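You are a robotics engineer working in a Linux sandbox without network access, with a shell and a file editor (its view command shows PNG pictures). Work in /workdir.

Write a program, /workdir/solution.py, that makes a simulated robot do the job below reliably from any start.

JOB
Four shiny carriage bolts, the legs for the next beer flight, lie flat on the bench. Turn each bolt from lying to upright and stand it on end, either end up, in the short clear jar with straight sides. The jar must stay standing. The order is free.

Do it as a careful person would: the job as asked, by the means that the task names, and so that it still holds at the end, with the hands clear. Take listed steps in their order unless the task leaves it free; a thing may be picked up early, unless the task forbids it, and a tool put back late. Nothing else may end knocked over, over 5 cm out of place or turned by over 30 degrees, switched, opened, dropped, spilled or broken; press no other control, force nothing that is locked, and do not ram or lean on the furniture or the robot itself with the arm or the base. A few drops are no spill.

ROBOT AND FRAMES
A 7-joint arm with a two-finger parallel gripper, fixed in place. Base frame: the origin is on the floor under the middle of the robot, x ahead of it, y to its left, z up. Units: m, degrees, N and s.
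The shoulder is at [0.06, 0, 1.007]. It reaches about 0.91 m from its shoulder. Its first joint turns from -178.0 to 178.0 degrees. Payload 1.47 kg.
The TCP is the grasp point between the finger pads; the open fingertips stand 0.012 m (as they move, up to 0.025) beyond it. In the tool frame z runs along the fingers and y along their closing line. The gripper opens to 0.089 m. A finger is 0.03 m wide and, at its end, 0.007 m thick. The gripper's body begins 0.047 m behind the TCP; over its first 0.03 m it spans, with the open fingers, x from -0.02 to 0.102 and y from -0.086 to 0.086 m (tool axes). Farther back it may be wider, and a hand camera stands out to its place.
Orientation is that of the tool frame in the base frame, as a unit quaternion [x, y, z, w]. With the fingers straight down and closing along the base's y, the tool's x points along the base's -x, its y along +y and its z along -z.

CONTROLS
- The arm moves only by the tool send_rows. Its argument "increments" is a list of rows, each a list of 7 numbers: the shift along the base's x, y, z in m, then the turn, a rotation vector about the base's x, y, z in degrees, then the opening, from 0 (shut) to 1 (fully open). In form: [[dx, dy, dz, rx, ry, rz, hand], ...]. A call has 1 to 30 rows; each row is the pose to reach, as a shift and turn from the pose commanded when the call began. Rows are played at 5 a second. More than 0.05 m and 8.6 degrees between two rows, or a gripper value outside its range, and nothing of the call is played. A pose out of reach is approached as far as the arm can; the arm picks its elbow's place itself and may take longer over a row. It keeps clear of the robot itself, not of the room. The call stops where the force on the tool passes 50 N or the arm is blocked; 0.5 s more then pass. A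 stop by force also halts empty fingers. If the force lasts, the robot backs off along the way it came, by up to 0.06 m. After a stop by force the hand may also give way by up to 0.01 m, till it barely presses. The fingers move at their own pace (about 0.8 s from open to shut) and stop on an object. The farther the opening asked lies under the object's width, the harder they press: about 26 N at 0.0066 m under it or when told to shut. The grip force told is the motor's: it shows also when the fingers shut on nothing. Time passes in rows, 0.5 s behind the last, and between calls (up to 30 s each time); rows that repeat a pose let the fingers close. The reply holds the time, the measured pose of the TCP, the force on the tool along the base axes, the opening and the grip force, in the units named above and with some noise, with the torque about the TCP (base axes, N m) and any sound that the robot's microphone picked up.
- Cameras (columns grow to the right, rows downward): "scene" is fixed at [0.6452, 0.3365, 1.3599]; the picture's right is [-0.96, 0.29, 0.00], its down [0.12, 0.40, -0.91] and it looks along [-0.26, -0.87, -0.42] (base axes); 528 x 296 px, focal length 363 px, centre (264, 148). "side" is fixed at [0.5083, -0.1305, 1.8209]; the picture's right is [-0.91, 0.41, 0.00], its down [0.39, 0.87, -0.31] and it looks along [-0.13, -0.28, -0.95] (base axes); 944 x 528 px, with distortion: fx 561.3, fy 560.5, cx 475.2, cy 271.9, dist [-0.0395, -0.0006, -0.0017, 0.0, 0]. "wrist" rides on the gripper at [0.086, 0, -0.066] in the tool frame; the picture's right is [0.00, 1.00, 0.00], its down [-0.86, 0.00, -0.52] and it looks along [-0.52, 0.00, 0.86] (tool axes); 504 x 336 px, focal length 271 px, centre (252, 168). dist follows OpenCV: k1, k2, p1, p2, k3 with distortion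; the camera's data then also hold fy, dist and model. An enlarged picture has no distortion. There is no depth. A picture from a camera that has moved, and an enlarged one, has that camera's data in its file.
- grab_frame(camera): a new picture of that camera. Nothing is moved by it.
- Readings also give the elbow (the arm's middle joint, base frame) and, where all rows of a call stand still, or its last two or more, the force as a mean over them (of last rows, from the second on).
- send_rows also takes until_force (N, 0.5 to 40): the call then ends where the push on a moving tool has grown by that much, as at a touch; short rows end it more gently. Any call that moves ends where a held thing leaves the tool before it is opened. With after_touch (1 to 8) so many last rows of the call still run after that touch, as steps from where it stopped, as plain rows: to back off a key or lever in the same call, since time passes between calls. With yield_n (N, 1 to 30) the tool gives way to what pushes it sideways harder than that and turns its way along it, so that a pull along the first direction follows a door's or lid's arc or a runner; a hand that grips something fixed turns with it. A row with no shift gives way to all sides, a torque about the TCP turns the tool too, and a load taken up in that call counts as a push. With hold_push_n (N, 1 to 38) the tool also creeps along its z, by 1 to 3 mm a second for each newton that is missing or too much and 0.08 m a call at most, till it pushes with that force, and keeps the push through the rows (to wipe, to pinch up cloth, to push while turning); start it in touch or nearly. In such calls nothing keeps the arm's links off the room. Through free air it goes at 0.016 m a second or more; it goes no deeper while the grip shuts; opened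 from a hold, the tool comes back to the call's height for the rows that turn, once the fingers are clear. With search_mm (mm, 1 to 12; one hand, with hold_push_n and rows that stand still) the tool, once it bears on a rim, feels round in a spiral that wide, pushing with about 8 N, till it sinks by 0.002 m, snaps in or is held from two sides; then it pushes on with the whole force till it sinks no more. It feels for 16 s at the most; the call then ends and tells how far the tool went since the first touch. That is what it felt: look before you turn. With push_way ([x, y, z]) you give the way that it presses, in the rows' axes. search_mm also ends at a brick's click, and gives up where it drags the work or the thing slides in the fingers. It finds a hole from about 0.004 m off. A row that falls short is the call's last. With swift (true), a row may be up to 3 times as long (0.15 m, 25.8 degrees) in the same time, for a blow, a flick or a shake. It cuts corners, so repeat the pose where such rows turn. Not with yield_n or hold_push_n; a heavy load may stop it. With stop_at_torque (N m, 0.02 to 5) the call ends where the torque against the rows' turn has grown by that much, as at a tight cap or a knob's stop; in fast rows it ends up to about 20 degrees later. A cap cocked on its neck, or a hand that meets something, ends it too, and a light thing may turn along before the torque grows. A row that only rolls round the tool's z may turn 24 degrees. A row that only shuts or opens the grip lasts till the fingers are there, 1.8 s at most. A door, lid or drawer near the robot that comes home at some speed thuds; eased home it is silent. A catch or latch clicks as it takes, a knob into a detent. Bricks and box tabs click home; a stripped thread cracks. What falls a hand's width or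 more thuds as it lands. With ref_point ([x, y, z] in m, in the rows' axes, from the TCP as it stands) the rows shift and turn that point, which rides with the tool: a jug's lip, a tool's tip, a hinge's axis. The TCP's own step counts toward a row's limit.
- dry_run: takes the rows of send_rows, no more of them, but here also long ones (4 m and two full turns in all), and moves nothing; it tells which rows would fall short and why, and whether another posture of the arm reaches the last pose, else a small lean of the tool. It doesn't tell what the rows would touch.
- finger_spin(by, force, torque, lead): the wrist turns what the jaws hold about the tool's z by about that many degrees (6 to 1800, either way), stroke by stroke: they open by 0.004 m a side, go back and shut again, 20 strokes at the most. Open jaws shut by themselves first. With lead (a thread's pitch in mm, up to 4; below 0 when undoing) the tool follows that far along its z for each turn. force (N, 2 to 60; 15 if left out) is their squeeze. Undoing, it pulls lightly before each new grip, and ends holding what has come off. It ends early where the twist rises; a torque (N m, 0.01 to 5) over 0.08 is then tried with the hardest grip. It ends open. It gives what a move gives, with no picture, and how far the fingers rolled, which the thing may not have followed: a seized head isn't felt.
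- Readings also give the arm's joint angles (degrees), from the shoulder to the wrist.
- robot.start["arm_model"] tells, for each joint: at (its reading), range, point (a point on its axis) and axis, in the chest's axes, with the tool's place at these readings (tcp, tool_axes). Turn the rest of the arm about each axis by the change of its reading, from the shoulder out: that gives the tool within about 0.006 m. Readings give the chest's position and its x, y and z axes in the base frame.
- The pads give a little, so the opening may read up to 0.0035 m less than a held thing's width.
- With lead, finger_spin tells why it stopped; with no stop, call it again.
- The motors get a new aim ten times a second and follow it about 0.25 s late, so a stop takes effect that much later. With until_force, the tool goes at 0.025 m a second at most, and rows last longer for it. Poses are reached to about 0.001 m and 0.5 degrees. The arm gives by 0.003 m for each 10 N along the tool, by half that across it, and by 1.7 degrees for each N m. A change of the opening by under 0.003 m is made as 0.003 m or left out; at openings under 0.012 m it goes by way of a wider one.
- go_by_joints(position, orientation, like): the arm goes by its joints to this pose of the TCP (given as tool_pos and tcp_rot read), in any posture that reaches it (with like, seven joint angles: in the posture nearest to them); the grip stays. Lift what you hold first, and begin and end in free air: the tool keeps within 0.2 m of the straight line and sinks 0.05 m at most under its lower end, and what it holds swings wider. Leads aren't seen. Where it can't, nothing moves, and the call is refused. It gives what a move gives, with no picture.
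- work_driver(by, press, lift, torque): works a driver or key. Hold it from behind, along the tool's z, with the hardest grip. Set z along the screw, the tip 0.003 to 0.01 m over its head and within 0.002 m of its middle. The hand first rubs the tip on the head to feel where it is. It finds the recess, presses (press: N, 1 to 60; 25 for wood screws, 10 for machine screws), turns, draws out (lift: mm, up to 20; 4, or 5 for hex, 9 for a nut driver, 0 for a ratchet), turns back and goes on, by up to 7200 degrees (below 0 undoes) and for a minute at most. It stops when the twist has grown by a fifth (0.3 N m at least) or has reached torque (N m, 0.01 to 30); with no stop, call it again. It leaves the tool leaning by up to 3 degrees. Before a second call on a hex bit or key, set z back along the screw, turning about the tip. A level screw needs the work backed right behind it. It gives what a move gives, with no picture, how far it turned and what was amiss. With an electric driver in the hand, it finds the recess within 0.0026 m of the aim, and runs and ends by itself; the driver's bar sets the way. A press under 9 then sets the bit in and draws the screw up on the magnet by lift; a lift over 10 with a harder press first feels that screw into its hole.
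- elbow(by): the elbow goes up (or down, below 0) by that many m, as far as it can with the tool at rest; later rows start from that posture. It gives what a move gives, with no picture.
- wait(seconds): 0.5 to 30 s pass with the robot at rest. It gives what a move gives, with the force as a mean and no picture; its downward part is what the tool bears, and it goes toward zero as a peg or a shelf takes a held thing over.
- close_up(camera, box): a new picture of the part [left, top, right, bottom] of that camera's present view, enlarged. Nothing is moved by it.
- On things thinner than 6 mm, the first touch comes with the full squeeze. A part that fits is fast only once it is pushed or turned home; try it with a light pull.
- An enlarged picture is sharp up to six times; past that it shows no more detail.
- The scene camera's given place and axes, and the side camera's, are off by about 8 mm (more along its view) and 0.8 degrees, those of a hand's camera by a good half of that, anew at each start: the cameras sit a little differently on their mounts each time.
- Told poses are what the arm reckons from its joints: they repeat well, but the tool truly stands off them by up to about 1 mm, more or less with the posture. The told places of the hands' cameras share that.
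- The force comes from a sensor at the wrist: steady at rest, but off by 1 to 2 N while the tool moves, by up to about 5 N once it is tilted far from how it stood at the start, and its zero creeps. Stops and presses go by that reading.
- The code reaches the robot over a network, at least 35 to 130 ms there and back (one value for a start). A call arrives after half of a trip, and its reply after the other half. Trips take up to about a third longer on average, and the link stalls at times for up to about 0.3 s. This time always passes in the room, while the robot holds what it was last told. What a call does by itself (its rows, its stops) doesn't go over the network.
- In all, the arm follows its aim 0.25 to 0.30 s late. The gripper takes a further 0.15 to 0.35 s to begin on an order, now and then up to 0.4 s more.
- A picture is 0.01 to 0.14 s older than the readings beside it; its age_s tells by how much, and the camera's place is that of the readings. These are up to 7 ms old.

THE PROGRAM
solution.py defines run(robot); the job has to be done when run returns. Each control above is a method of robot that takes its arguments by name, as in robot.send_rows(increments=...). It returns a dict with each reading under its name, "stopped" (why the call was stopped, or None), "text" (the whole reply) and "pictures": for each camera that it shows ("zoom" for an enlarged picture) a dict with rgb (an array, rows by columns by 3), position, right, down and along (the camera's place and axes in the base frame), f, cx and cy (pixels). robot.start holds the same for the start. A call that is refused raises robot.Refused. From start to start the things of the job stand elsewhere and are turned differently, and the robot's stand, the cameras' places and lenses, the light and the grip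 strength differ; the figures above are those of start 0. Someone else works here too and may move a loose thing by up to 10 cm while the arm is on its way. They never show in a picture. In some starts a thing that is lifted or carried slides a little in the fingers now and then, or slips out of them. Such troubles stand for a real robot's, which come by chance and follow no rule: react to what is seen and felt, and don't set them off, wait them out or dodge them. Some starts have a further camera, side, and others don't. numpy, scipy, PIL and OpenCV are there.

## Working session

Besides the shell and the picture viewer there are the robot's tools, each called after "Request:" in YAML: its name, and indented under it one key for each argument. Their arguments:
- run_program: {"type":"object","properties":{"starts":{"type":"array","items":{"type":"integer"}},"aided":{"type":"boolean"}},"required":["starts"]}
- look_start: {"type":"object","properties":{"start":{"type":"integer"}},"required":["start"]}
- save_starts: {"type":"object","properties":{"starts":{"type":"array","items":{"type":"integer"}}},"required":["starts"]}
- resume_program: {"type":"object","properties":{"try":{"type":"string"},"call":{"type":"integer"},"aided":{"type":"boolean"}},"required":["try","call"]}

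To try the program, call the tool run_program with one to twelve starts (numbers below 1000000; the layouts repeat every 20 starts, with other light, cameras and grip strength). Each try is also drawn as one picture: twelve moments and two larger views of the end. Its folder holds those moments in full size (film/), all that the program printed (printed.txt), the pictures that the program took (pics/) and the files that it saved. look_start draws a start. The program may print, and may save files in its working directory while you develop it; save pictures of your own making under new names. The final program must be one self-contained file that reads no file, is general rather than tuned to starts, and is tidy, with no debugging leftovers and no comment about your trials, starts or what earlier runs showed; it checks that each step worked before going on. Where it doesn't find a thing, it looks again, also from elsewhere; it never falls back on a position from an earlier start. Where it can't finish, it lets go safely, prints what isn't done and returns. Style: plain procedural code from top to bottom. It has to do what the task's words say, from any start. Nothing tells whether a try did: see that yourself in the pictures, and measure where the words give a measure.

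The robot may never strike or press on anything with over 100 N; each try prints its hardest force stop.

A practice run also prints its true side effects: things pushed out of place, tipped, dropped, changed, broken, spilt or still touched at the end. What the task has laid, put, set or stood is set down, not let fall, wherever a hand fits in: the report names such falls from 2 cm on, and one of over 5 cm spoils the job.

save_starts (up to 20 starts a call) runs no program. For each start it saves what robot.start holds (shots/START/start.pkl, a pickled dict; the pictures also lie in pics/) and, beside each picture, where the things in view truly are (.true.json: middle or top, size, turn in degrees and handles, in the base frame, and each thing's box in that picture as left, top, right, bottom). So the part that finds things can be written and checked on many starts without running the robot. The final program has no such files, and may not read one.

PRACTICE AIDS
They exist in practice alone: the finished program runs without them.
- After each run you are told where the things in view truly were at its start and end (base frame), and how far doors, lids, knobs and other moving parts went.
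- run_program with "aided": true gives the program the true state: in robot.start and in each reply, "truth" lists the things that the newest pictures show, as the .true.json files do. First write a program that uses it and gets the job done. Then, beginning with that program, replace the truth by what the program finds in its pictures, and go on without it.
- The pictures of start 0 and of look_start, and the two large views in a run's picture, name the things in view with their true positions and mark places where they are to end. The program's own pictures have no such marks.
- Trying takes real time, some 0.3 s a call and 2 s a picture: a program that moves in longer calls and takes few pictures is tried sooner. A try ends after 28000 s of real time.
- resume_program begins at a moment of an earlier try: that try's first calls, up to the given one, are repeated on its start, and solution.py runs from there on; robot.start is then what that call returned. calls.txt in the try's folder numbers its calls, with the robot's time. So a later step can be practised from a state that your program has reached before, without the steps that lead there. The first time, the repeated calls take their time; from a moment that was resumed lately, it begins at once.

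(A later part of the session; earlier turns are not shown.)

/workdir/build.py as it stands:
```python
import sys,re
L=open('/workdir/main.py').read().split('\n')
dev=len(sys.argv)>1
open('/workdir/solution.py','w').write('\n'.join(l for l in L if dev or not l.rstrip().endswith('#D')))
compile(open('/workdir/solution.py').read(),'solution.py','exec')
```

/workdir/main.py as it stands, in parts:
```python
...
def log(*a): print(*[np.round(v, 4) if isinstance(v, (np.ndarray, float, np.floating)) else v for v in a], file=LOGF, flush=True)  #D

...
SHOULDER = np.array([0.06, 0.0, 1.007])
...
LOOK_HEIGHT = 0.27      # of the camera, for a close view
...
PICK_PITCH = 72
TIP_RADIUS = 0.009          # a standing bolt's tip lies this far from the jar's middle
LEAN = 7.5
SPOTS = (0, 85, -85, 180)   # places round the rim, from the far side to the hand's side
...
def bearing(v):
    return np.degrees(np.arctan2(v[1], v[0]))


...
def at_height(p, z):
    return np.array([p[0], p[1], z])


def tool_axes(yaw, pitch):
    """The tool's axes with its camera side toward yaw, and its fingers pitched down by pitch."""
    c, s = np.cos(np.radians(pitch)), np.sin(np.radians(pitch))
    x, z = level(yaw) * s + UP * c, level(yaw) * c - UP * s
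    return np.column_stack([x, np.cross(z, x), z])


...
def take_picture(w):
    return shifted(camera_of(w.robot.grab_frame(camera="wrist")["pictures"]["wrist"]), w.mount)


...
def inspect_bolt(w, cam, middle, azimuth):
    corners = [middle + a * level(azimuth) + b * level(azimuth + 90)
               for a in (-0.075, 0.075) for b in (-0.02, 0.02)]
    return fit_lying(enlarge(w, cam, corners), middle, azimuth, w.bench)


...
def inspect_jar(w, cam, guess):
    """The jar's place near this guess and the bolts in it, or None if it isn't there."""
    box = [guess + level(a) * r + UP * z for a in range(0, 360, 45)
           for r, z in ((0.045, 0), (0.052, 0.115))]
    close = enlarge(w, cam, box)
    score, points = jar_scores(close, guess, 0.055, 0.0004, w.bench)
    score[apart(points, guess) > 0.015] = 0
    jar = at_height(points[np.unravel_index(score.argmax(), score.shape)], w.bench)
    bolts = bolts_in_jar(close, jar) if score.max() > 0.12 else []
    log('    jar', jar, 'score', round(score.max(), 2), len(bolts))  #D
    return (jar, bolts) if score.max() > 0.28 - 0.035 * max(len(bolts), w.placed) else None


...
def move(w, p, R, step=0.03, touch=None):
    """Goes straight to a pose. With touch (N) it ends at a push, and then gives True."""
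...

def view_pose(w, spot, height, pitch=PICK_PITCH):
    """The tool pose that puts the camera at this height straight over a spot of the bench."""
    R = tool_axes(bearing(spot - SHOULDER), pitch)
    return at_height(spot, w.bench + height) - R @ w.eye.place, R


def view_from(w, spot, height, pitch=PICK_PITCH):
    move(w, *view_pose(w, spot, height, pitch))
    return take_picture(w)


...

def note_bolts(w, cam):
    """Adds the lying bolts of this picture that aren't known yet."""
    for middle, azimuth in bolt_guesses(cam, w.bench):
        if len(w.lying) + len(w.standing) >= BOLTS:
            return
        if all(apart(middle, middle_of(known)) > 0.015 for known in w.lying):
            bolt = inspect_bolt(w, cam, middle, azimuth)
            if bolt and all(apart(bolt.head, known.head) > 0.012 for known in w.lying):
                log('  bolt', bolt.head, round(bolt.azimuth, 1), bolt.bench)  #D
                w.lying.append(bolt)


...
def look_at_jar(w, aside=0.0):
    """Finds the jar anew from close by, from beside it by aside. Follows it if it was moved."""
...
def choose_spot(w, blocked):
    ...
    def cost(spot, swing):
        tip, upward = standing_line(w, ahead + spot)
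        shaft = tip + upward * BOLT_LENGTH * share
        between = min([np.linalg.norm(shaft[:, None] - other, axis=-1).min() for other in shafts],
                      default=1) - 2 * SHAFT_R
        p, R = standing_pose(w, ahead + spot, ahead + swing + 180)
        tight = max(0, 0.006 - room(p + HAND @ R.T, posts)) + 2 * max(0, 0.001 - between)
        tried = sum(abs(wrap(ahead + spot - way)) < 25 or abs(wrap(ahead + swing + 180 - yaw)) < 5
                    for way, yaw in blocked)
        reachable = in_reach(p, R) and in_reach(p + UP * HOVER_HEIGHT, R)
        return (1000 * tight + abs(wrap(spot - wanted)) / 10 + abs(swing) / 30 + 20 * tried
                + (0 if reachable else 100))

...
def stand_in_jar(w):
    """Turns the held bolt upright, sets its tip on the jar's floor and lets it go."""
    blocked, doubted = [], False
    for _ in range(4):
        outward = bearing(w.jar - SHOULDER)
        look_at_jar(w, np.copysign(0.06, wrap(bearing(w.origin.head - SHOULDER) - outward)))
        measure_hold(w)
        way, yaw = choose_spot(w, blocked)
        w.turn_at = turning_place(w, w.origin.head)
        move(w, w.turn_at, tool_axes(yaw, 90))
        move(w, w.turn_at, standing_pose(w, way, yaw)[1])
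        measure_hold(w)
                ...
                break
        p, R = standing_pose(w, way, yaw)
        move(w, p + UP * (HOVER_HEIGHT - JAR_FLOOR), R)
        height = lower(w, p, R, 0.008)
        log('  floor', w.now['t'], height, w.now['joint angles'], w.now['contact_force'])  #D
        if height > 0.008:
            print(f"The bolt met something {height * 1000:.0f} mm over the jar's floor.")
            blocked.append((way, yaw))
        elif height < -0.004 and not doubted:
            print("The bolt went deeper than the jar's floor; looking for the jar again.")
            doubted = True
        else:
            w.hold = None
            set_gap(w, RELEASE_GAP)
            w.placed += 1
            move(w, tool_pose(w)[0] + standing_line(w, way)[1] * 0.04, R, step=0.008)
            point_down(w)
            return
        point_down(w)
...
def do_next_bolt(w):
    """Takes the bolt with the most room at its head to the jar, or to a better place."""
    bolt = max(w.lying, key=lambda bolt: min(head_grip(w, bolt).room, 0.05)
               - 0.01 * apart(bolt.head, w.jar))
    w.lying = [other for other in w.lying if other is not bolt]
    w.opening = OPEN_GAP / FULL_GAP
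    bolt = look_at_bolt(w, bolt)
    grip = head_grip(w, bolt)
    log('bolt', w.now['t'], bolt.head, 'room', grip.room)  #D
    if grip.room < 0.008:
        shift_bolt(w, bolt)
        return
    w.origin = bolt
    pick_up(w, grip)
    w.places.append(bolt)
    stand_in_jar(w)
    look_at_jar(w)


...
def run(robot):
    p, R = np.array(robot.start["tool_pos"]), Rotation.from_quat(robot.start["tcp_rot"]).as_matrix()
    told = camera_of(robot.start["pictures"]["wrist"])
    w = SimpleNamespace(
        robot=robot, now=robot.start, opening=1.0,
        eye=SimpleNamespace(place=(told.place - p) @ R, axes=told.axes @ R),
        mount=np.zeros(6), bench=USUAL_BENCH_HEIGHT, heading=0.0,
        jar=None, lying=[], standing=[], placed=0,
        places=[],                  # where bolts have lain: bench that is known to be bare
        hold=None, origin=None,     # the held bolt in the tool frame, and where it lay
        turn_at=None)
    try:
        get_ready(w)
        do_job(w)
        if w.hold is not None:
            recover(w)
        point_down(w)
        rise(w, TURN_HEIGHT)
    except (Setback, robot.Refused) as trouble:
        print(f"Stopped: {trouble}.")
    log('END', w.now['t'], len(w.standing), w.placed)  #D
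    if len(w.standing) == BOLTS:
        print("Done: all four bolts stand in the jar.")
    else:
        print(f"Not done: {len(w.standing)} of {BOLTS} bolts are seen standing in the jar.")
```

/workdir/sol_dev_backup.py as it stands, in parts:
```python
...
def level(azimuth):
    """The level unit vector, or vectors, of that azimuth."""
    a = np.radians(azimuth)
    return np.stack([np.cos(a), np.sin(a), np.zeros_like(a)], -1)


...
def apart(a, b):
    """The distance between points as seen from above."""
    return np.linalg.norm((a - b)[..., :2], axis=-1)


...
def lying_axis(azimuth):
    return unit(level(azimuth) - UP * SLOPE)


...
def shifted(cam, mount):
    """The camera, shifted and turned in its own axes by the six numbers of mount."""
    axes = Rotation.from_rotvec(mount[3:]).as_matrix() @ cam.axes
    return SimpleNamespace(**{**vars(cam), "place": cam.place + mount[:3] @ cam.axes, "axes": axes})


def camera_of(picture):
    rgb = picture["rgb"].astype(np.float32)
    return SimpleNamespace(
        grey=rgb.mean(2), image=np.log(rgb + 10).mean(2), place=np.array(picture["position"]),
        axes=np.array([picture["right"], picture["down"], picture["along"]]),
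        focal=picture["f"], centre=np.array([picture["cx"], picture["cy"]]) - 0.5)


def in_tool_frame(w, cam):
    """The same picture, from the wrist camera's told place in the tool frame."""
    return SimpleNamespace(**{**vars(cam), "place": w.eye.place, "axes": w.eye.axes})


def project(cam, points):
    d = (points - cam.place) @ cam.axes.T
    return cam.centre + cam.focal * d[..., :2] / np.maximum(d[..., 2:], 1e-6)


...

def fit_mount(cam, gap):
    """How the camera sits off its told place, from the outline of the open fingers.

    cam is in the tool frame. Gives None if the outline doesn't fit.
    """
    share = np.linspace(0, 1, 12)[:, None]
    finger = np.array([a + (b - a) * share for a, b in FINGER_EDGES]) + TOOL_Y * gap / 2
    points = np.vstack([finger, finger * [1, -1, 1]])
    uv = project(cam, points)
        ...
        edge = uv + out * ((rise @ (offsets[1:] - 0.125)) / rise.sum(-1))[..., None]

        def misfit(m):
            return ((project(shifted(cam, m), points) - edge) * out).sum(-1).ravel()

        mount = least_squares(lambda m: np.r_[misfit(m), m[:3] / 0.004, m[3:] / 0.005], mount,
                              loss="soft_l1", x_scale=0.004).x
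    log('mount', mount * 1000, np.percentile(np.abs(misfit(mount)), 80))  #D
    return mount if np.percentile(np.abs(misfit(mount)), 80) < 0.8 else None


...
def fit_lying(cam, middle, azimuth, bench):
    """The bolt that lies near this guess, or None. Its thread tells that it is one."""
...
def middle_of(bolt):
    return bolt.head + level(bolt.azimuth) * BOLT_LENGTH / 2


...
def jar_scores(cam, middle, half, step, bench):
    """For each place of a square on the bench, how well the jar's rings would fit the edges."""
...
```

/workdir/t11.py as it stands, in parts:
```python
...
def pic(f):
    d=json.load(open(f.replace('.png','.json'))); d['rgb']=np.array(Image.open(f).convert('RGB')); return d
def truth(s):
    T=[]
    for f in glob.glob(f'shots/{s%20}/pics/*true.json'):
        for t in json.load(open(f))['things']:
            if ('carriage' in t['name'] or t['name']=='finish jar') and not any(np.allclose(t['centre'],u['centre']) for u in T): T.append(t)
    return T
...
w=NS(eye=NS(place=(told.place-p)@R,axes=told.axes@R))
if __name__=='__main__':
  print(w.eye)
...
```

```bash
cd /workdir && cat > t12.py <<'EOF'
from t11 import *
import inspect
src=inspect.getsource(m.fit_mount).replace('def fit_mount','def fit_mount2').replace('return mount if','return (mount, misfit) if')
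exec(src,m.__dict__)
def load(run):
    cache=f'runs/{run}/cache.pkl'
    s=int(run.split('start')[1]); T=truth(s)
    F=sorted(glob.glob(f'runs/{run}/pics/*wrist.png'))
    mount,fmis=m.fit_mount2(m.in_tool_frame(w,m.camera_of(pic(F[1]))),0.0888)
    D=pickle.load(open(f'runs/{run}/cal.pkl','rb'))
    if os.path.exists(cache): S=pickle.load(open(cache,'rb'))
    else:
        S=[]
        for k,V in enumerate(D['views']):
            for i,P in V['bolts'].items():
                c0=m.camera_of(P); cam=m.shifted(c0,mount); b0=D['lying'][i]
                b=m.fit_lying(cam,m.middle_of(b0),b0.azimuth,0.86)
                if b is None: print('miss',run,k,i); continue
                ends=np.array([b.head,b.head+m.lying_axis(b.azimuth)*0.11])
                c0.image=c0.grey=None
                S.append(NS(k=k,i=i,cam=c0,uv=m.project(cam,ends),ends=ends,bench=b.bench,h=V['h'],turn=V['turn'],dist=np.linalg.norm(ends.mean(0)-cam.place)*(1-(b.bench-0.86)/(cam.place[2]-0.868))))
        pickle.dump(S,open(cache,'wb'))
    return NS(mount=mount,fmis=fmis,D=D,S=S,T=T)
def hit(cam,uv,z):
    d=np.r_[(uv-cam.centre)/cam.focal,1]@cam.axes
    return cam.place+d*(z-cam.place[2])/d[2]
def evaluate(L,mount,tag):
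    E=[]
    for s in L.S:
        if s.k<9 : continue
        cam=m.shifted(s.cam,mount); tip=hit(cam,s.uv[1],s.ends[1,2])
        if m.apart(tip,cam.place)>0.08: continue
        t=min(L.T,key=lambda t:m.apart(np.array(t['centre']),tip-0.056*m.level(-45.)))
        E.append((tip-np.array(t['centre'])-0.056*m.level(-45.))[:2])
    J=[]
    tj=np.array([t['centre'] for t in L.T if t['name']=='finish jar'][0])
    for V in L.D['views']:
        if V['jar'] is not None:
            cam=m.shifted(m.camera_of(V['jar']),mount)
            sc,pts=m.jar_scores(cam,L.D['jar'],0.055,0.0004,0.86); sc[m.apart(pts,L.D['jar'])>0.015]=0
            J.append((pts[np.unravel_index(sc.argmax(),sc.shape)]-tj)[:2])
    print(f'  {tag:12s}',mount*1000,'bolts',(np.array(E)*1000).round(1).tolist(),'jar',(np.array(J)*1000).round(1).tolist())
def bundle(L,ks,fw=1.0,use_dist=True):
    S=[s for s in L.S if s.k in ks]
    ids=sorted({s.i for s in S})
    x0=np.r_[L.mount,np.concatenate([next(s.ends[1] for s in S if s.i==i) for i in ids])]
    def res(x):
        r=[fw*L.fmis(x[:6]),x[:3]/0.005,x[3:6]/0.008]
        for s in S:
            cam=m.shifted(s.cam,x[:6]); X=x[6:].reshape(-1,3)[ids.index(s.i)]
            d=np.linalg.norm(X-cam.place)
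            r.append((m.project(cam,X)-s.uv[1])/cam.focal*d/0.0005)
            if use_dist: r.append([(np.linalg.norm(X-m.lying_axis(-45.)*0.055-cam.place)-s.dist)/0.001])
        return np.concatenate(r)
    r=least_squares(res,x0,loss='soft_l1',x_scale=0.004)
    f=L.fmis(r.x[:6]); n=len(f)+6
    print('     n',len(S),'finger rms',f.std().round(2),'bolt rms mm',(res(r.x)[n:].std()*0.5).round(2),'z',r.x[8::3].round(4).tolist())
    return r.x[:6]
if __name__=='__main__':
  for run in sorted(os.path.basename(r) for r in glob.glob('runs/010_*')):
    L=load(run); print(run)
    evaluate(L,L.mount,'fingers')
    evaluate(L,bundle(L,range(7)),'all')
    evaluate(L,bundle(L,range(7),0.2),'all fw.2')
    evaluate(L,bundle(L,range(7),0.0),'all fw0')
    evaluate(L,bundle(L,[0,1,5],0.2),'high fw.2')
EOF
python3 t12.py
```

```text
010_start21
  fingers      [0.34 1.1  2.5  0.16 1.53 5.81] bolts [[0.5, 0.1], [-0.4, 1.0], [0.3, 0.3], [1.0, 0.3]] jar [[0.4, -0.7], [-0.0, 0.5]]
     n 14 finger rms 0.17 bolt rms mm 0.28 z [0.8652, 0.8656, 0.8652, 0.8646]
  all          [ 0.56  1.6   2.32 -4.93  3.53  5.97] bolts [[1.5, -0.1], [0.5, 0.6], [1.0, -0.4], [1.6, -0.6]] jar [[-0.4, 0.1], [0.8, 0.5]]
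     n 14 finger rms 0.38 bolt rms mm 0.26 z [0.8652, 0.8656, 0.8653, 0.8647]
  all fw.2     [ 0.3   1.51  2.23 -4.72  2.82  6.77] bolts [[1.6, 0.0], [0.7, 0.7], [1.2, -0.4], [1.8, -0.6]] jar [[-0.0, 0.1], [0.8, 0.5]]
     n 14 finger rms 2.64 bolt rms mm 0.22 z [0.8668, 0.8674, 0.8675, 0.8672]
  all fw0      [-0.71  1.82  0.17 -4.63  0.84  5.41] bolts [[2.2, 0.0], [1.3, 0.6], [1.9, -0.7], [2.5, -1.0]] jar [[0.8, 0.9], [0.8, 0.5]]
     n 7 finger rms 0.19 bolt rms mm 0.09 z [0.8654, 0.8657, 0.865, 0.8639]
  high fw.2    [ 0.83  1.54  2.29 -4.51  5.18  4.25] bolts [[1.4, -0.1], [0.5, 0.6], [1.0, -0.5], [1.6, -0.6]] jar [[-0.4, 0.1], [0.4, 0.5]]
miss 010_start24 4 3
010_start24
  fingers      [-0.66  5.   -5.6   1.68  2.8   4.63] bolts [[2.0, -4.3], [1.3, -4.3], [0.3, -4.1], [-0.0, -3.6]] jar [[-0.8, -1.7], [0.4, -2.5]]
     n 15 finger rms 0.2 bolt rms mm 0.36 z [0.8654, 0.8661, 0.8661, 0.8655]
  all          [ 1.12  4.21 -5.36  8.97 16.2   2.7 ] bolts [[1.0, -2.4], [0.7, -2.4], [0.7, -2.2], [0.8, -2.0]] jar [[-0.8, -0.1], [0.4, -0.5]]
     n 15 finger rms 0.4 bolt rms mm 0.35 z [0.8652, 0.866, 0.8661, 0.8656]
  all fw.2     [ 0.78  4.12 -5.37  9.18 15.18  3.92] bolts [[1.1, -2.2], [0.9, -2.2], [0.9, -2.1], [1.0, -1.9]] jar [[-0.4, -0.1], [0.8, -0.9]]
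     n 15 finger rms 4.5 bolt rms mm 0.33 z [0.8591, 0.8602, 0.861, 0.8612]
  all fw0      [-0.72  2.62 -0.33  9.78 12.1   2.04] bolts [[0.6, -1.2], [0.4, -1.2], [0.6, -1.3], [0.7, -1.2]] jar [[0.0, 1.1], [1.2, 0.3]]
     n 8 finger rms 0.24 bolt rms mm 0.23 z [0.8651, 0.8659, 0.8666, 0.8654]
  high fw.2    [ 1.07  4.15 -5.34  9.21 16.37  3.62] bolts [[1.1, -2.2], [0.8, -2.2], [0.8, -2.1], [1.0, -1.9]] jar [[-0.4, -0.1], [0.4, -0.5]]
010_start40
  fingers      [-0.35 -0.48 -2.   -0.02 -0.33 -3.09] bolts [[-0.2, -0.4], [0.3, 0.6], [0.1, 0.3], [0.3, 0.5]] jar [[0.1, 1.8], [-0.3, 1.8]]
     n 8 finger rms 0.2 bolt rms mm 0.25 z [0.8655, 0.866, 0.8642, 0.8656]
  all          [-0.26  0.11 -2.22 -5.79  0.59 -2.78] bolts [[0.9, -0.7], [1.3, 0.1], [0.8, -0.7], [1.1, -0.3]] jar [[-0.7, 1.4], [0.5, 1.4]]
     n 8 finger rms 0.32 bolt rms mm 0.19 z [0.8656, 0.8661, 0.8641, 0.8656]
  all fw.2     [-0.43  0.07 -2.3  -6.18  0.27 -0.11] bolts [[1.2, -0.4], [1.7, 0.3], [1.2, -0.6], [1.5, -0.2]] jar [[-0.7, 1.4], [0.9, 1.4]]
     n 8 finger rms 1.68 bolt rms mm 0.19 z [0.8637, 0.864, 0.8625, 0.8637]
  all fw0      [-0.65 -1.14 -0.37 -3.92 -0.09 -1.2 ] bolts [[1.0, -0.1], [1.5, 0.6], [0.9, -0.4], [1.2, 0.0]] jar [[0.1, 1.8], [1.3, 1.4]]
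     n 4 finger rms 0.22 bolt rms mm 0.0 z [0.8657, 0.8659, 0.8651, 0.8658]
  high fw.2    [-0.4  -0.48 -1.98  0.04 -0.3  -1.94] bolts [[-0.2, -0.2], [0.4, 0.7], [0.3, 0.4], [0.4, 0.7]] jar [[0.1, 1.8], [0.1, 1.8]]
miss 010_start42 1 1
miss 010_start42 5 3
010_start42
  fingers      [ 4.79 -1.79  5.31  1.14  1.57  3.91] bolts [[-0.7, -1.2], [0.7, -1.4], [-0.1, -1.0], [0.3, -0.7]] jar [[0.2, -1.3], [-0.2, -0.1]]
     n 14 finger rms 0.23 bolt rms mm 0.41 z [0.8649, 0.8647, 0.8651, 0.8651]
  all          [ 4.7  -1.65  5.27 -0.36  1.51  5.39] bolts [[-0.3, -1.1], [1.1, -1.3], [0.2, -1.1], [0.6, -0.8]] jar [[0.2, -1.3], [0.2, -0.1]]
     n 14 finger rms 0.47 bolt rms mm 0.35 z [0.8649, 0.8646, 0.865, 0.865]
  all fw.2     [ 4.27 -1.69  5.27  0.11  0.04  9.14] bolts [[-0.2, -0.7], [1.2, -0.9], [0.5, -0.7], [1.0, -0.5]] jar [[0.2, -1.3], [0.6, -0.1]]
     n 14 finger rms 4.11 bolt rms mm 0.35 z [0.8692, 0.8687, 0.8696, 0.8699]
  all fw0      [ 3.51 -0.49  0.94 -0.17 -1.28  7.69] bolts [[0.6, -0.9], [1.9, -1.1], [1.5, -1.2], [2.0, -1.0]] jar [[-0.2, -0.1], [-0.2, -0.5]]
     n 6 finger rms 0.22 bolt rms mm 0.13 z [0.8652, 0.8652, 0.8646, 0.8644]
  high fw.2    [ 5.18 -1.67  5.26 -0.03  4.82  3.29] bolts [[-0.4, -1.0], [1.0, -1.2], [0.3, -1.1], [0.7, -0.8]] jar [[0.2, -1.3], [0.2, -0.1]]
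miss 010_start43 1 0
miss 010_start43 5 3
010_start43
  fingers      [-2.11 -1.77 10.8   0.8  -2.02 -2.47] bolts [[-0.8, -0.1], [0.3, 0.4], [1.2, 1.6], [0.2, 1.4]] jar [[1.0, 1.6], [0.2, 1.6]]
     n 14 finger rms 0.39 bolt rms mm 0.28 z [0.866, 0.8655, 0.8647, 0.8639]
  all          [-2.53 -1.12 10.54 -6.44 -5.34 -1.47] bolts [[0.4, -0.9], [1.3, -0.7], [1.7, 0.2], [0.4, 0.1]] jar [[0.2, 1.6], [-0.2, 0.4]]
     n 14 finger rms 0.48 bolt rms mm 0.27 z [0.8661, 0.8656, 0.8647, 0.8638]
  all fw.2     [-2.47 -1.19 10.45 -6.35 -5.24 -0.72] bolts [[0.5, -0.9], [1.4, -0.7], [1.7, 0.2], [0.4, 0.0]] jar [[0.2, 1.6], [-0.2, 0.4]]
     n 14 finger rms 8.73 bolt rms mm 0.25 z [0.8768, 0.876, 0.8747, 0.8736]
  all fw0      [-1.77  0.98  0.45 -6.08 -3.96  1.34] bolts [[2.1, -2.8], [2.9, -2.7], [3.2, -1.7], [1.7, -1.9]] jar [[-0.6, 0.4], [-1.8, -0.4]]
     n 6 finger rms 0.41 bolt rms mm 0.04 z [0.8658, 0.8656, 0.8649, 0.8641]
  high fw.2    [-2.56 -1.1  10.46 -6.86 -5.92 -2.14] bolts [[0.4, -1.2], [1.3, -1.0], [1.6, 0.0], [0.2, -0.1]] jar [[0.2, 1.2], [-0.2, 0.4]]
miss 010_start55 5 3
010_start55
  fingers      [ 1.23 -1.37 -2.91  0.21  0.53  8.82] bolts [[0.3, -0.7], [0.2, -0.6], [0.5, -2.0], [0.8, -1.3]] jar [[0.0, -0.0], [-0.8, 0.4]]
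     n 15 finger rms 0.09 bolt rms mm 0.21 z [0.8653, 0.8655, 0.8648, 0.8636]
  all          [ 1.5  -1.37 -2.92  0.13  2.66  8.84] bolts [[0.4, -0.4], [0.3, -0.4], [0.7, -1.9], [1.0, -1.3]] jar [[0.0, -0.0], [-0.8, 0.8]]
     n 15 finger rms 0.13 bolt rms mm 0.21 z [0.8653, 0.8655, 0.8648, 0.8636]
  all fw.2     [ 1.5  -1.44 -2.95  0.25  2.63  9.27] bolts [[0.4, -0.4], [0.3, -0.3], [0.8, -1.9], [1.1, -1.3]] jar [[0.0, -0.0], [-0.4, 0.4]]
     n 15 finger rms 2.0 bolt rms mm 0.2 z [0.8625, 0.8628, 0.862, 0.8607]
  all fw0      [ 1.68 -2.28 -0.27  0.69  3.04  9.37] bolts [[0.1, -0.2], [0.0, -0.1], [0.4, -1.6], [0.6, -1.0]] jar [[0.4, -1.2], [-0.4, 0.4]]
     n 7 finger rms 0.17 bolt rms mm 0.07 z [0.8654, 0.8653, 0.8649, 0.8638]
  high fw.2    [ 1.65 -1.42 -2.9   0.4   3.12  6.5 ] bolts [[0.2, -0.7], [0.1, -0.6], [0.5, -2.1], [0.8, -1.4]] jar [[0.0, -0.0], [-0.8, 0.4]]
```

```bash
cd /workdir && cat runs/010_*/printed.txt; cat > t13.py <<'EOF'
from t12 import *
def compact(L,ks,one=False):
    S=[s for s in L.S if s.k in ks]
    if one:
        near=min([s for s in L.S if s.k==3],key=lambda s:m.apart(s.ends.mean(0),s.cam.place)).i
        S=[s for s in S if s.i==near]
    G={}
    for s in S:
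        cam=m.shifted(s.cam,L.mount); k=(cam.place[2]-s.bench-0.008)/(cam.place[2]-0.868)
        q=(s.ends[1]-cam.place)*k@cam.axes.T
        G.setdefault(s.i,[]).append((cam,q))
    eye=NS(place=w.eye.place,axes=w.eye.axes,focal=271,centre=0)
    fp=np.array([[0.0,0.048,0.0115],[0.0,-0.048,0.0115]])
    def res(d):
        r=[(m.project(m.shifted(eye,L.mount+d),fp)-m.project(m.shifted(eye,L.mount),fp)).ravel()/0.2,(L.mount+d)/np.repeat([0.005,0.008],3)]
        for V in G.values():
            P=np.array([m.shifted(c,d).place+q@m.shifted(c,d).axes for c,q in V]); r.append((P-P.mean(0)).ravel()/0.0004)
        return np.concatenate(r)
    r=least_squares(res,np.zeros(6),loss='soft_l1',x_scale=0.004)
    print('     n',len(S),'before',(res(np.zeros(6))[10:].std()*.4).round(2),'after',(res(r.x)[10:].std()*.4).round(2))
    return L.mount+r.x
for run in sorted(os.path.basename(r) for r in glob.glob('runs/010_*')):
    L=load(run); print(run)
    evaluate(L,compact(L,range(7)),'all')
    evaluate(L,compact(L,[2,3,4],True),'low one')
    evaluate(L,compact(L,[2,3,4,6]),'low+high0')
EOF
python3 t13.py
```

```text
010_start21
     n 14 before 0.73 after 0.34
  all          [ 0.62  1.65  2.3  -5.06  3.72  5.38] bolts [[1.4, -0.2], [0.5, 0.6], [1.0, -0.5], [1.6, -0.6]] jar [[-0.4, 0.1], [0.4, 0.5]]
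     n 3 before 0.71 after 0.16
  low one      [ 1.12  1.92  2.25 -7.44  7.18  4.2 ] bolts [[1.8, -0.1], [0.9, 0.5], [1.4, -0.8], [1.9, -1.0]] jar [[-0.0, 0.1], [0.8, 0.5]]
     n 7 before 0.58 after 0.23
  low+high0    [ 0.59  1.88  2.26 -7.02  3.4   5.27] bolts [[1.7, -0.4], [0.7, 0.3], [1.1, -0.8], [1.6, -1.0]] jar [[-0.0, 0.1], [0.8, 0.5]]
010_start24
     n 15 before 1.69 after 0.36
  all          [ 1.4   4.11 -5.4   9.16 17.36  1.29] bolts [[1.0, -2.6], [0.7, -2.5], [0.6, -2.4], [0.7, -2.1]] jar [[-0.8, -0.5], [0.4, -0.9]]
     n 3 before 1.07 after 0.42
  low one      [ 1.68  4.39 -5.43  6.93 19.28  0.89] bolts [[1.4, -2.6], [1.1, -2.6], [1.0, -2.6], [1.0, -2.4]] jar [[-0.8, -0.5], [0.8, -0.9]]
     n 7 before 0.98 after 0.34
  low+high0    [ 1.09  4.3  -5.42  7.63 15.23  1.83] bolts [[1.2, -2.8], [0.8, -2.8], [0.6, -2.7], [0.6, -2.4]] jar [[-0.8, -0.5], [0.4, -0.9]]
010_start40
     n 8 before 0.59 after 0.29
  all          [-0.16  0.17 -2.23 -5.94  1.19 -2.93] bolts [[0.9, -0.6], [1.3, 0.1], [0.8, -0.7], [1.1, -0.3]] jar [[-0.7, 1.4], [0.5, 1.4]]
     n 3 before 0.75 after 0.18
  low one      [ 0.16  0.46 -2.3  -8.4   3.37 -3.86] bolts [[1.3, -0.7], [1.7, -0.0], [1.1, -1.1], [1.5, -0.6]] jar [[-0.7, 1.0], [0.5, 1.4]]
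     n 4 before 0.65 after 0.15
  low+high0    [ 0.16  0.46 -2.3  -8.4   3.37 -3.86] bolts [[1.3, -0.7], [1.7, -0.0], [1.1, -1.1], [1.5, -0.6]] jar [[-0.7, 1.0], [0.5, 1.4]]
010_start42
     n 14 before 0.44 after 0.38
  all          [ 4.67 -1.65  5.28 -0.13  1.35  5.83] bolts [[-0.4, -1.0], [1.0, -1.3], [0.2, -1.1], [0.6, -0.8]] jar [[-1.0, -0.5], [0.2, -0.1]]
     n 3 before 0.42 after 0.26
  low one      [ 5.26 -1.46  5.24 -1.89  5.06  2.88] bolts [[-0.1, -1.2], [1.3, -1.4], [0.4, -1.4], [0.8, -1.2]] jar [[-0.6, -0.9], [0.2, -0.1]]
     n 8 before 0.39 after 0.29
  low+high0    [ 4.79 -1.51  5.24 -1.45  1.78  4.34] bolts [[-0.3, -1.3], [1.2, -1.5], [0.2, -1.4], [0.6, -1.1]] jar [[-1.0, -0.9], [0.2, -0.1]]
010_start43
     n 14 before 0.83 after 0.3
  all          [-2.58 -1.06 10.53 -6.46 -5.48 -1.09] bolts [[0.4, -0.9], [1.3, -0.7], [1.7, 0.3], [0.4, 0.1]] jar [[0.2, 1.6], [-0.2, 0.4]]
     n 3 before 0.8 after 0.2
  low one      [-2.39 -0.84 10.47 -8.54 -4.1  -1.77] bolts [[0.7, -1.0], [1.6, -0.8], [1.9, -0.0], [0.6, -0.2]] jar [[0.2, 1.6], [0.2, 0.4]]
     n 8 before 0.62 after 0.26
  low+high0    [-2.43 -1.05 10.52 -6.57 -4.31 -1.39] bolts [[0.4, -0.8], [1.4, -0.6], [1.8, 0.3], [0.5, 0.1]] jar [[0.2, 1.6], [0.2, 0.4]]
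010_start55
     n 15 before 0.3 after 0.21
  all          [ 1.55 -1.39 -2.93  0.27  2.79  8.54] bolts [[0.3, -0.5], [0.2, -0.4], [0.7, -1.9], [1.0, -1.3]] jar [[0.0, -0.0], [-0.8, 0.8]]
     n 3 before 0.25 after 0.16
  low one      [ 1.64 -1.22 -2.96 -1.13  3.36  7.97] bolts [[0.5, -0.6], [0.5, -0.5], [0.8, -2.1], [1.1, -1.5]] jar [[0.0, -0.4], [-0.4, 0.4]]
     n 8 before 0.33 after 0.17
  low+high0    [ 1.84 -1.35 -2.92 -0.01  4.73  7.65] bolts [[0.4, -0.4], [0.3, -0.3], [0.8, -1.9], [1.1, -1.3]] jar [[0.0, -0.0], [-0.8, 0.8]]
```

```bash
cd /workdir && grep -h "    jar\|jar guesses" runs/010_*/log.txt runs/008_start21/log.txt | head -70 && python3 - <<'EOF'
import re
s=open('main.py').read()
s=s.replace('''def view_pose(w, spot, height, pitch=PICK_PITCH):
    """The tool pose that puts the camera at this height straight over a spot of the bench."""
    R = tool_axes(bearing(spot - SHOULDER), pitch)
    return at_height(spot, w.bench + height) - R @ w.eye.place, R


def view_from(w, spot, height, pitch=PICK_PITCH):
    move(w, *view_pose(w, spot, height, pitch))
    return take_picture(w)
''','''def view_pose(w, spot, height, pitch=PICK_PITCH, turn=0):
    """The tool pose that puts the camera at this height straight over a spot of the bench."""
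    R = tool_axes(bearing(spot - SHOULDER) + turn, pitch)
    return at_height(spot, w.bench + height) - R @ w.eye.place, R


def view_from(w, spot, height, pitch=PICK_PITCH, turn=0):
    move(w, *view_pose(w, spot, height, pitch, turn))
    return take_picture(w)
''')
s=s.replace('''def note_bolts(w, cam):''','''def refine_mount(w, bolt):
    """Finds the camera's tilt on the hand: seen from all sides, a bolt has to keep its place."""
    middle = middle_of(bolt)
    spot = SHOULDER + min(apart(middle, SHOULDER), 0.55) * level(bearing(middle - SHOULDER))
    sightings = []
    for height, turn in ((0.38, 0), (LOOK_HEIGHT, -70), (LOOK_HEIGHT, 0), (LOOK_HEIGHT, 70)):
        cam = view_from(w, spot, height, turn=turn)
        seen = inspect_bolt(w, cam, middle, bolt.azimuth)
        if seen is None:
            return
        scale = (cam.place[2] - seen.bench) / (cam.place[2] - w.bench)
        sightings.append((cam, cam.axes @ (middle_of(seen) - cam.place) * scale))
    fingertips = np.array([[0, -0.048, 0.012], [0, 0.048, 0.012]])

    def scatter(change):
        places = [shifted(cam, change).place + offset @ shifted(cam, change).axes
                  for cam, offset in sightings]
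        return (places - np.mean(places, 0)).ravel()

    def misfit(change):
        eye = shifted(in_tool_frame(w, cam), w.mount)
        drift = project(shifted(eye, change), fingertips) - project(eye, fingertips)
        return np.r_[scatter(change) / 0.0004, drift.ravel() / 0.2,
                     (w.mount + change) / np.repeat([0.005, 0.008], 3)]

    change = least_squares(misfit, np.zeros(6), loss="soft_l1", x_scale=0.004).x
    log('refine', (w.mount + change) * 1000, np.abs(scatter(0 * change)).max(), np.abs(scatter(change)).max())  #D
    if np.abs(scatter(change)).max() < 0.002:
        w.mount, w.mount_refined = w.mount + change, True


def note_bolts(w, cam):''')
s=s.replace('''                look_at_jar(w)
            do_next_bolt(w)''','''                for bolt in sorted(w.lying, key=lambda bolt: apart(bolt.head, SHOULDER)):
                    if not w.mount_refined:
                        refine_mount(w, bolt)
                look_at_jar(w)
            do_next_bolt(w)''')
s=s.replace("mount=np.zeros(6), bench","mount=np.zeros(6), mount_refined=False, bench")
s=s.replace("TIP_RADIUS = 0.009 ","TIP_RADIUS = 0.008 ").replace("LEAN = 7.5","LEAN = 7.3")
s=s.replace('''    blocked, doubted = [], False
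''','''    blocked, doubted = [], []
''').replace('''        elif height < -0.004 and not doubted:
            print("The bolt went deeper than the jar's floor; looking for the jar again.")
            doubted = True''','''        elif height < -0.0035 and all(apart(w.jar, place) > 0.005 for place in doubted):
            print("The bolt went deeper than the jar's floor; looking for the jar again.")
            doubted.append(w.jar)''')
s=s.replace("score.max() > 0.28 - 0.035 * max(len(bolts), w.placed)","score.max() > 0.22 - 0.02 * max(len(bolts), w.placed)")
s=s.replace("2 * max(0, 0.001 - between)","2 * max(0, 0.0005 - between)")
open('main.py','w').write(s)
EOF
python3 build.py dev
```

```text
  jar guesses [0.28 0.15 0.13]
    jar [ 0.4326 -0.1784  0.8603] score 0.2 0
    jar [ 0.2918 -0.2212  0.8603] score 0.05 0
    jar [ 0.1418 -0.3076  0.8603] score 0.05 0
  jar guesses [0.34 0.15 0.14]
    jar [ 0.4328 -0.1779  0.8603] score 0.3 0
  jar guesses [0.33 0.17 0.17]
    jar [ 0.4872 -0.4357  0.8604] score 0.55 0
  jar guesses [0.23 0.16 0.12]
    jar [ 0.5619 -0.4306  0.8594] score 0.34 0
  jar guesses [0.39 0.16 0.16]
    jar [ 0.4426 -0.1687  0.8603] score 0.34 0
  jar guesses [0.28 0.2  0.14]
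    jar [ 0.146  -0.4464  0.8615] score 0.3 0
  jar guesses [0.18 0.16 0.15]
    jar [ 0.4444 -0.5898  0.8604] score 0.1 0
    jar [ 0.3308 -0.1518  0.8604] score 0.05 0
    jar [ 0.2292 -0.267   0.8604] score 0.05 0
  jar guesses [0.15 0.14 0.14]
    jar [ 0.2119 -0.2106  0.8604] score 0.07 0
    jar [ 0.3055 -0.0974  0.8604] score 0.06 0
    jar [ 0.4507 -0.5846  0.8604] score 0.08 0
  jar guesses [0.29 0.17 0.16]
    jar [ 0.3313 -0.2073  0.8604] score 0.19 0
    jar [ 0.4405 -0.5937  0.8604] score 0.11 0
    jar [ 0.6605 -0.4337  0.8604] score 0.04 0
  jar guesses [0.19 0.17 0.14]
    jar [ 0.369  -0.0122  0.8604] score 0.06 0
    jar [ 0.6766 -0.4158  0.8604] score 0.05 0
    jar [ 0.3318 -0.1546  0.8604] score 0.06 0
  jar guesses [0.41 0.16 0.15]
    jar [ 0.331  -0.207   0.8604] score 0.49 0
  jar guesses [0.27 0.23 0.14]
    jar [ 0.4329 -0.1784  0.8603] score 0.19 0
    jar [ 0.4257 -0.1988  0.8603] score 0.09 0
    jar [ 0.2901 -0.2208  0.8603] score 0.05 0
  jar guesses [0.34 0.14 0.13]
    jar [ 0.4327 -0.178   0.8603] score 0.3 0
    jar [ 0.4345 -0.177   0.8603] score 0.55 0
    jar [ 0.4335 -0.1776  0.8604] score 0.44 0
    jar [ 0.4337 -0.177   0.8604] score 0.5 1
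    jar [ 0.4335 -0.1776  0.8604] score 0.41 1
    jar [ 0.4325 -0.1762  0.8604] score 0.38 2
    jar [ 0.4339 -0.1756  0.8603] score 0.34 2
    jar [ 0.4337 -0.1758  0.8603] score 0.28 3
    jar [ 0.4335 -0.1776  0.8603] score 0.27 3
    jar [ 0.4337 -0.1774  0.8603] score 0.23 4
```

Request:
run_program:
  starts: [24,40,42,43,55,46]

```text
start 24: the program ran to its end; ended at 293 s after 152 calls; force stops 0; side effects: none; picture: runs/011_start24/film.png
truly, at the start (base frame, m): new carriage bolt middle [0.638, -0.213, 0.868], turned -135.0 degrees; finish jar middle [0.489, -0.431, 0.902], turned -135.0 degrees; new carriage bolt middle [0.553, -0.298, 0.868], turned -135.0 degrees; new carriage bolt middle [0.369, -0.482, 0.868], turned -135.0 degrees; new carriage bolt middle [0.284, -0.567, 0.868], turned -135.0 degrees
truly, at the end (base frame, m): new carriage bolt middle [0.495, -0.416, 0.922], turned -36.0 degrees; finish jar middle [0.489, -0.431, 0.902], turned -135.0 degrees; new carriage bolt middle [0.473, -0.428, 0.922], turned 4.0 degrees; new carriage bolt middle [0.483, -0.448, 0.922], turned -16.0 degrees; new carriage bolt middle [0.503, -0.439, 0.922], turned -14.0 degrees; start button middle [0.489, -0.624, 0.926], slid to -0.0 (shut 0.0, open 0.003); stop button middle [0.447, -0.666, 0.935], slid to 0.0 (shut 0.0, open 0.005); second hold-down clamp middle [0.656, -0.592, 0.948], turned to 0.0 degrees (shut 0.0, open 90.0); router power switch middle [0.534, -0.668, 0.932], turned to 0.0 degrees (shut 0.0, open 90.0); program dial middle [0.496, -0.706, 0.932], turned to 0.0 degrees (shut 0.0, open 90.0)
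truly, parts that move: start button slides from 0 (shut) to 3 (open) mm: -0 at the start, -0 to -0 on the way, -0 at the end; stop button slides from 0 (shut) to 5 (open) mm: 0 at the start, 0 to 0 on the way, 0 at the end; router power switch turns from 0 (shut) to 90 (open) degrees: 0 at the start, 0 to 0 on the way, 0 at the end; second hold-down clamp turns from 0 (shut) to 90 (open) degrees: 0 at the start, 0 to 0 on the way, 0 at the end; program dial turns from 0 (shut) to 90 (open) degrees: 0 at the start, 0 to 0 on the way, 0 at the end; first hold-down clamp turns from 0 (shut) to 90 (open) degrees: 0 at the start, 0 to 0 on the way, 0 at the end; router spindle slides from 0 (shut) to 67 (open) mm: 0 at the start, 0 to 0 on the way, 0 at the end; inner cupboard door turns from 0 (shut) to 100 (open) degrees: 0 at the start, 0 to 0 on the way, 0 at the end
Done: all four bolts stand in the jar.

start 40: the program ran to its end; ended at 290 s after 164 calls; force stops 0; side effects: none; picture: runs/011_start40/film.png
truly, at the start (base frame, m): new carriage bolt middle [0.673, -0.249, 0.868], turned -135.0 degrees; finish jar middle [0.564, -0.433, 0.902], turned -24.0 degrees; new carriage bolt middle [0.588, -0.334, 0.868], turned -135.0 degrees; new carriage bolt middle [0.404, -0.517, 0.868], turned -135.0 degrees; new carriage bolt middle [0.32, -0.602, 0.868], turned -135.0 degrees
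truly, at the end (base frame, m): new carriage bolt middle [0.58, -0.439, 0.922], turned -11.0 degrees; finish jar middle [0.564, -0.433, 0.902], turned -24.0 degrees; new carriage bolt middle [0.561, -0.448, 0.922], turned -11.0 degrees; new carriage bolt middle [0.548, -0.432, 0.922], turned -1.0 degrees; new carriage bolt middle [0.568, -0.417, 0.922], turned -20.0 degrees; start button middle [0.525, -0.659, 0.926], slid to -0.0 (shut 0.0, open 0.003); second hold-down clamp middle [0.691, -0.627, 0.948], turned to 0.0 degrees (shut 0.0, open 90.0); stop button middle [0.482, -0.701, 0.935], slid to 0.0 (shut 0.0, open 0.005); router power switch middle [0.569, -0.703, 0.932], turned to 0.0 degrees (shut 0.0, open 90.0); program dial middle [0.531, -0.742, 0.932], turned to 0.0 degrees (shut 0.0, open 90.0)
truly, parts that move: start button slides from 0 (shut) to 3 (open) mm: -0 at the start, -0 to -0 on the way, -0 at the end; stop button slides from 0 (shut) to 5 (open) mm: 0 at the start, 0 to 0 on the way, 0 at the end; router power switch turns from 0 (shut) to 90 (open) degrees: 0 at the start, 0 to 0 on the way, 0 at the end; program dial turns from 0 (shut) to 90 (open) degrees: 0 at the start, 0 to 0 on the way, 0 at the end; second hold-down clamp turns from 0 (shut) to 90 (open) degrees: 0 at the start, 0 to 0 on the way, 0 at the end; first hold-down clamp turns from 0 (shut) to 90 (open) degrees: 0 at the start, 0 to 0 on the way, 0 at the end; inner cupboard door turns from 0 (shut) to 100 (open) degrees: 0 at the start, 0 to 0 on the way, 0 at the end; router spindle slides from 0 (shut) to 67 (open) mm: 0 at the start, 0 to 0 on the way, 0 at the end
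Done: all four bolts stand in the jar.

start 42: the program ran to its end; ended at 324 s after 168 calls; force stops 0; side effects: none; picture: runs/011_start42/film.png
truly, at the start (base frame, m): new carriage bolt middle [0.602, -0.178, 0.868], turned -135.0 degrees; finish jar middle [0.443, -0.166, 0.902], turned 106.0 degrees; new carriage bolt middle [0.518, -0.263, 0.868], turned -135.0 degrees; new carriage bolt middle [0.334, -0.447, 0.868], turned -135.0 degrees; new carriage bolt middle [0.249, -0.532, 0.868], turned -135.0 degrees
truly, at the end (base frame, m): new carriage bolt middle [0.427, -0.162, 0.922], turned -2.0 degrees; finish jar middle [0.443, -0.166, 0.902], turned 106.0 degrees; new carriage bolt middle [0.446, -0.15, 0.922], turned -14.0 degrees; new carriage bolt middle [0.44, -0.183, 0.922], turned -20.0 degrees; new carriage bolt middle [0.459, -0.171, 0.922], turned -22.0 degrees
truly, parts that move: start button slides from 0 (shut) to 3 (open) mm: -0 at the start, -0 to -0 on the way, -0 at the end; second hold-down clamp turns from 0 (shut) to 90 (open) degrees: 0 at the start, 0 to 0 on the way, 0 at the end; stop button slides from 0 (shut) to 5 (open) mm: 0 at the start, 0 to 0 on the way, 0 at the end; router power switch turns from 0 (shut) to 90 (open) degrees: 0 at the start, 0 to 0 on the way, 0 at the end; program dial turns from 0 (shut) to 90 (open) degrees: 0 at the start, 0 to 0 on the way, 0 at the end; first hold-down clamp turns from 0 (shut) to 90 (open) degrees: 0 at the start, 0 to 0 on the way, 0 at the end; top supply drawer slides from 0 (shut) to 360 (open) mm: 0 at the start, 0 to 0 on the way, 0 at the end; second clamp stud slides from 0 (shut) to 3 (open) mm: 0 at the start, 0 to 0 on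 the way, 0 at the end
Done: all four bolts stand in the jar.

start 43: the program ran to its end; ended at 317 s after 168 calls; force stops 0; side effects: none; picture: runs/011_start43/film.png
truly, at the start (base frame, m): new carriage bolt middle [0.567, -0.213, 0.868], turned -135.0 degrees; finish jar middle [0.144, -0.449, 0.902], turned -86.0 degrees; new carriage bolt middle [0.482, -0.298, 0.868], turned -135.0 degrees; new carriage bolt middle [0.298, -0.482, 0.868], turned -135.0 degrees; new carriage bolt middle [0.214, -0.567, 0.868], turned -135.0 degrees; start button middle [0.419, -0.624, 0.926], slid to -0.0 (shut 0.0, open 0.003); stop button middle [0.376, -0.666, 0.935], slid to 0.0 (shut 0.0, open 0.005); router power switch middle [0.463, -0.668, 0.932], turned to 0.0 degrees (shut 0.0, open 90.0); program dial middle [0.425, -0.706, 0.932], turned to 0.0 degrees (shut 0.0, open 90.0)
truly, at the end (base frame, m): new carriage bolt middle [0.152, -0.464, 0.922], turned -75.0 degrees; finish jar middle [0.144, -0.449, 0.902], turned -86.0 degrees; new carriage bolt middle [0.129, -0.456, 0.922], turned -63.0 degrees; new carriage bolt middle [0.137, -0.434, 0.922], turned -51.0 degrees; new carriage bolt middle [0.159, -0.442, 0.922], turned -63.0 degrees; stop button middle [0.376, -0.666, 0.935], slid to 0.0 (shut 0.0, open 0.005); start button middle [0.419, -0.624, 0.926], slid to -0.0 (shut 0.0, open 0.003)
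truly, parts that move: start button slides from 0 (shut) to 3 (open) mm: -0 at the start, -0 to -0 on the way, -0 at the end; stop button slides from 0 (shut) to 5 (open) mm: 0 at the start, 0 to 0 on the way, 0 at the end; router power switch turns from 0 (shut) to 90 (open) degrees: 0 at the start, 0 to 0 on the way, 0 at the end; program dial turns from 0 (shut) to 90 (open) degrees: 0 at the start, 0 to 0 on the way, 0 at the end; second hold-down clamp turns from 0 (shut) to 90 (open) degrees: 0 at the start, 0 to 0 on the way, 0 at the end; first hold-down clamp turns from 0 (shut) to 90 (open) degrees: 0 at the start, 0 to 0 on the way, 0 at the end; top supply drawer slides from 0 (shut) to 360 (open) mm: 0 at the start, 0 to 0 on the way, 0 at the end
Done: all four bolts stand in the jar.

start 55: the program ran to its end; ended at 306 s after 172 calls; force stops 0; side effects: none; picture: runs/011_start55/film.png
truly, at the start (base frame, m): new carriage bolt middle [0.638, -0.143, 0.868], turned -135.0 degrees; finish jar middle [0.332, -0.206, 0.902], turned -6.0 degrees; new carriage bolt middle [0.553, -0.228, 0.868], turned -135.0 degrees; new carriage bolt middle [0.369, -0.411, 0.868], turned -135.0 degrees; new carriage bolt middle [0.284, -0.496, 0.868], turned -135.0 degrees
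truly, at the end (base frame, m): new carriage bolt middle [0.341, -0.192, 0.922], turned -32.0 degrees; finish jar middle [0.332, -0.206, 0.902], turned -6.0 degrees; new carriage bolt middle [0.317, -0.199, 0.922], turned -12.0 degrees; new carriage bolt middle [0.323, -0.22, 0.922], turned -33.0 degrees; new carriage bolt middle [0.344, -0.217, 0.922], turned -52.0 degrees
truly, parts that move: start button slides from 0 (shut) to 3 (open) mm: -0 at the start, -0 to -0 on the way, -0 at the end; stop button slides from 0 (shut) to 5 (open) mm: 0 at the start, 0 to 0 on the way, 0 at the end; router power switch turns from 0 (shut) to 90 (open) degrees: 0 at the start, 0 to 0 on the way, 0 at the end; second hold-down clamp turns from 0 (shut) to 90 (open) degrees: 0 at the start, 0 to 0 on the way, 0 at the end; program dial turns from 0 (shut) to 90 (open) degrees: 0 at the start, 0 to 0 on the way, 0 at the end; drill switch turns from 0 (shut) to 90 (open) degrees: 0 at the start, 0 to 0 on the way, 0 at the end; first hold-down clamp turns from 0 (shut) to 90 (open) degrees: 0 at the start, 0 to 0 on the way, 0 at the end; inner cupboard door turns from 0 (shut) to 100 (open) degrees: 0 at the start, 0 to 0 on the way, 0 at the end
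Done: all four bolts stand in the jar.

start 46: the program ran to its end; ended at 330 s after 168 calls; force stops 0; side effects: none; picture: runs/011_start46/film.png
truly, at the start (base frame, m): new carriage bolt middle [0.638, -0.143, 0.868], turned -135.0 degrees; finish jar middle [0.438, -0.215, 0.902], turned 167.0 degrees; new carriage bolt middle [0.553, -0.228, 0.868], turned -135.0 degrees; new carriage bolt middle [0.369, -0.411, 0.868], turned -135.0 degrees; new carriage bolt middle [0.284, -0.496, 0.868], turned -135.0 degrees
truly, at the end (base frame, m): new carriage bolt middle [0.422, -0.212, 0.922], turned 14.0 degrees; finish jar middle [0.438, -0.215, 0.902], turned 167.0 degrees; new carriage bolt middle [0.44, -0.198, 0.922], turned -7.0 degrees; new carriage bolt middle [0.432, -0.231, 0.922], turned -18.0 degrees; new carriage bolt middle [0.454, -0.218, 0.922], turned -26.0 degrees; start button middle [0.489, -0.553, 0.926], slid to -0.0 (shut 0.0, open 0.003)
truly, parts that move: second hold-down clamp turns from 0 (shut) to 90 (open) degrees: 0 at the start, 0 to 0 on the way, 0 at the end; start button slides from 0 (shut) to 3 (open) mm: -0 at the start, -0 to -0 on the way, -0 at the end; stop button slides from 0 (shut) to 5 (open) mm: 0 at the start, 0 to 0 on the way, 0 at the end; router power switch turns from 0 (shut) to 90 (open) degrees: 0 at the start, 0 to 0 on the way, 0 at the end; program dial turns from 0 (shut) to 90 (open) degrees: 0 at the start, 0 to 0 on the way, 0 at the end; second clamp stud slides from 0 (shut) to 3 (open) mm: 0 at the start, 0 to 0 on the way, 0 at the end
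Done: all four bolts stand in the jar.
```

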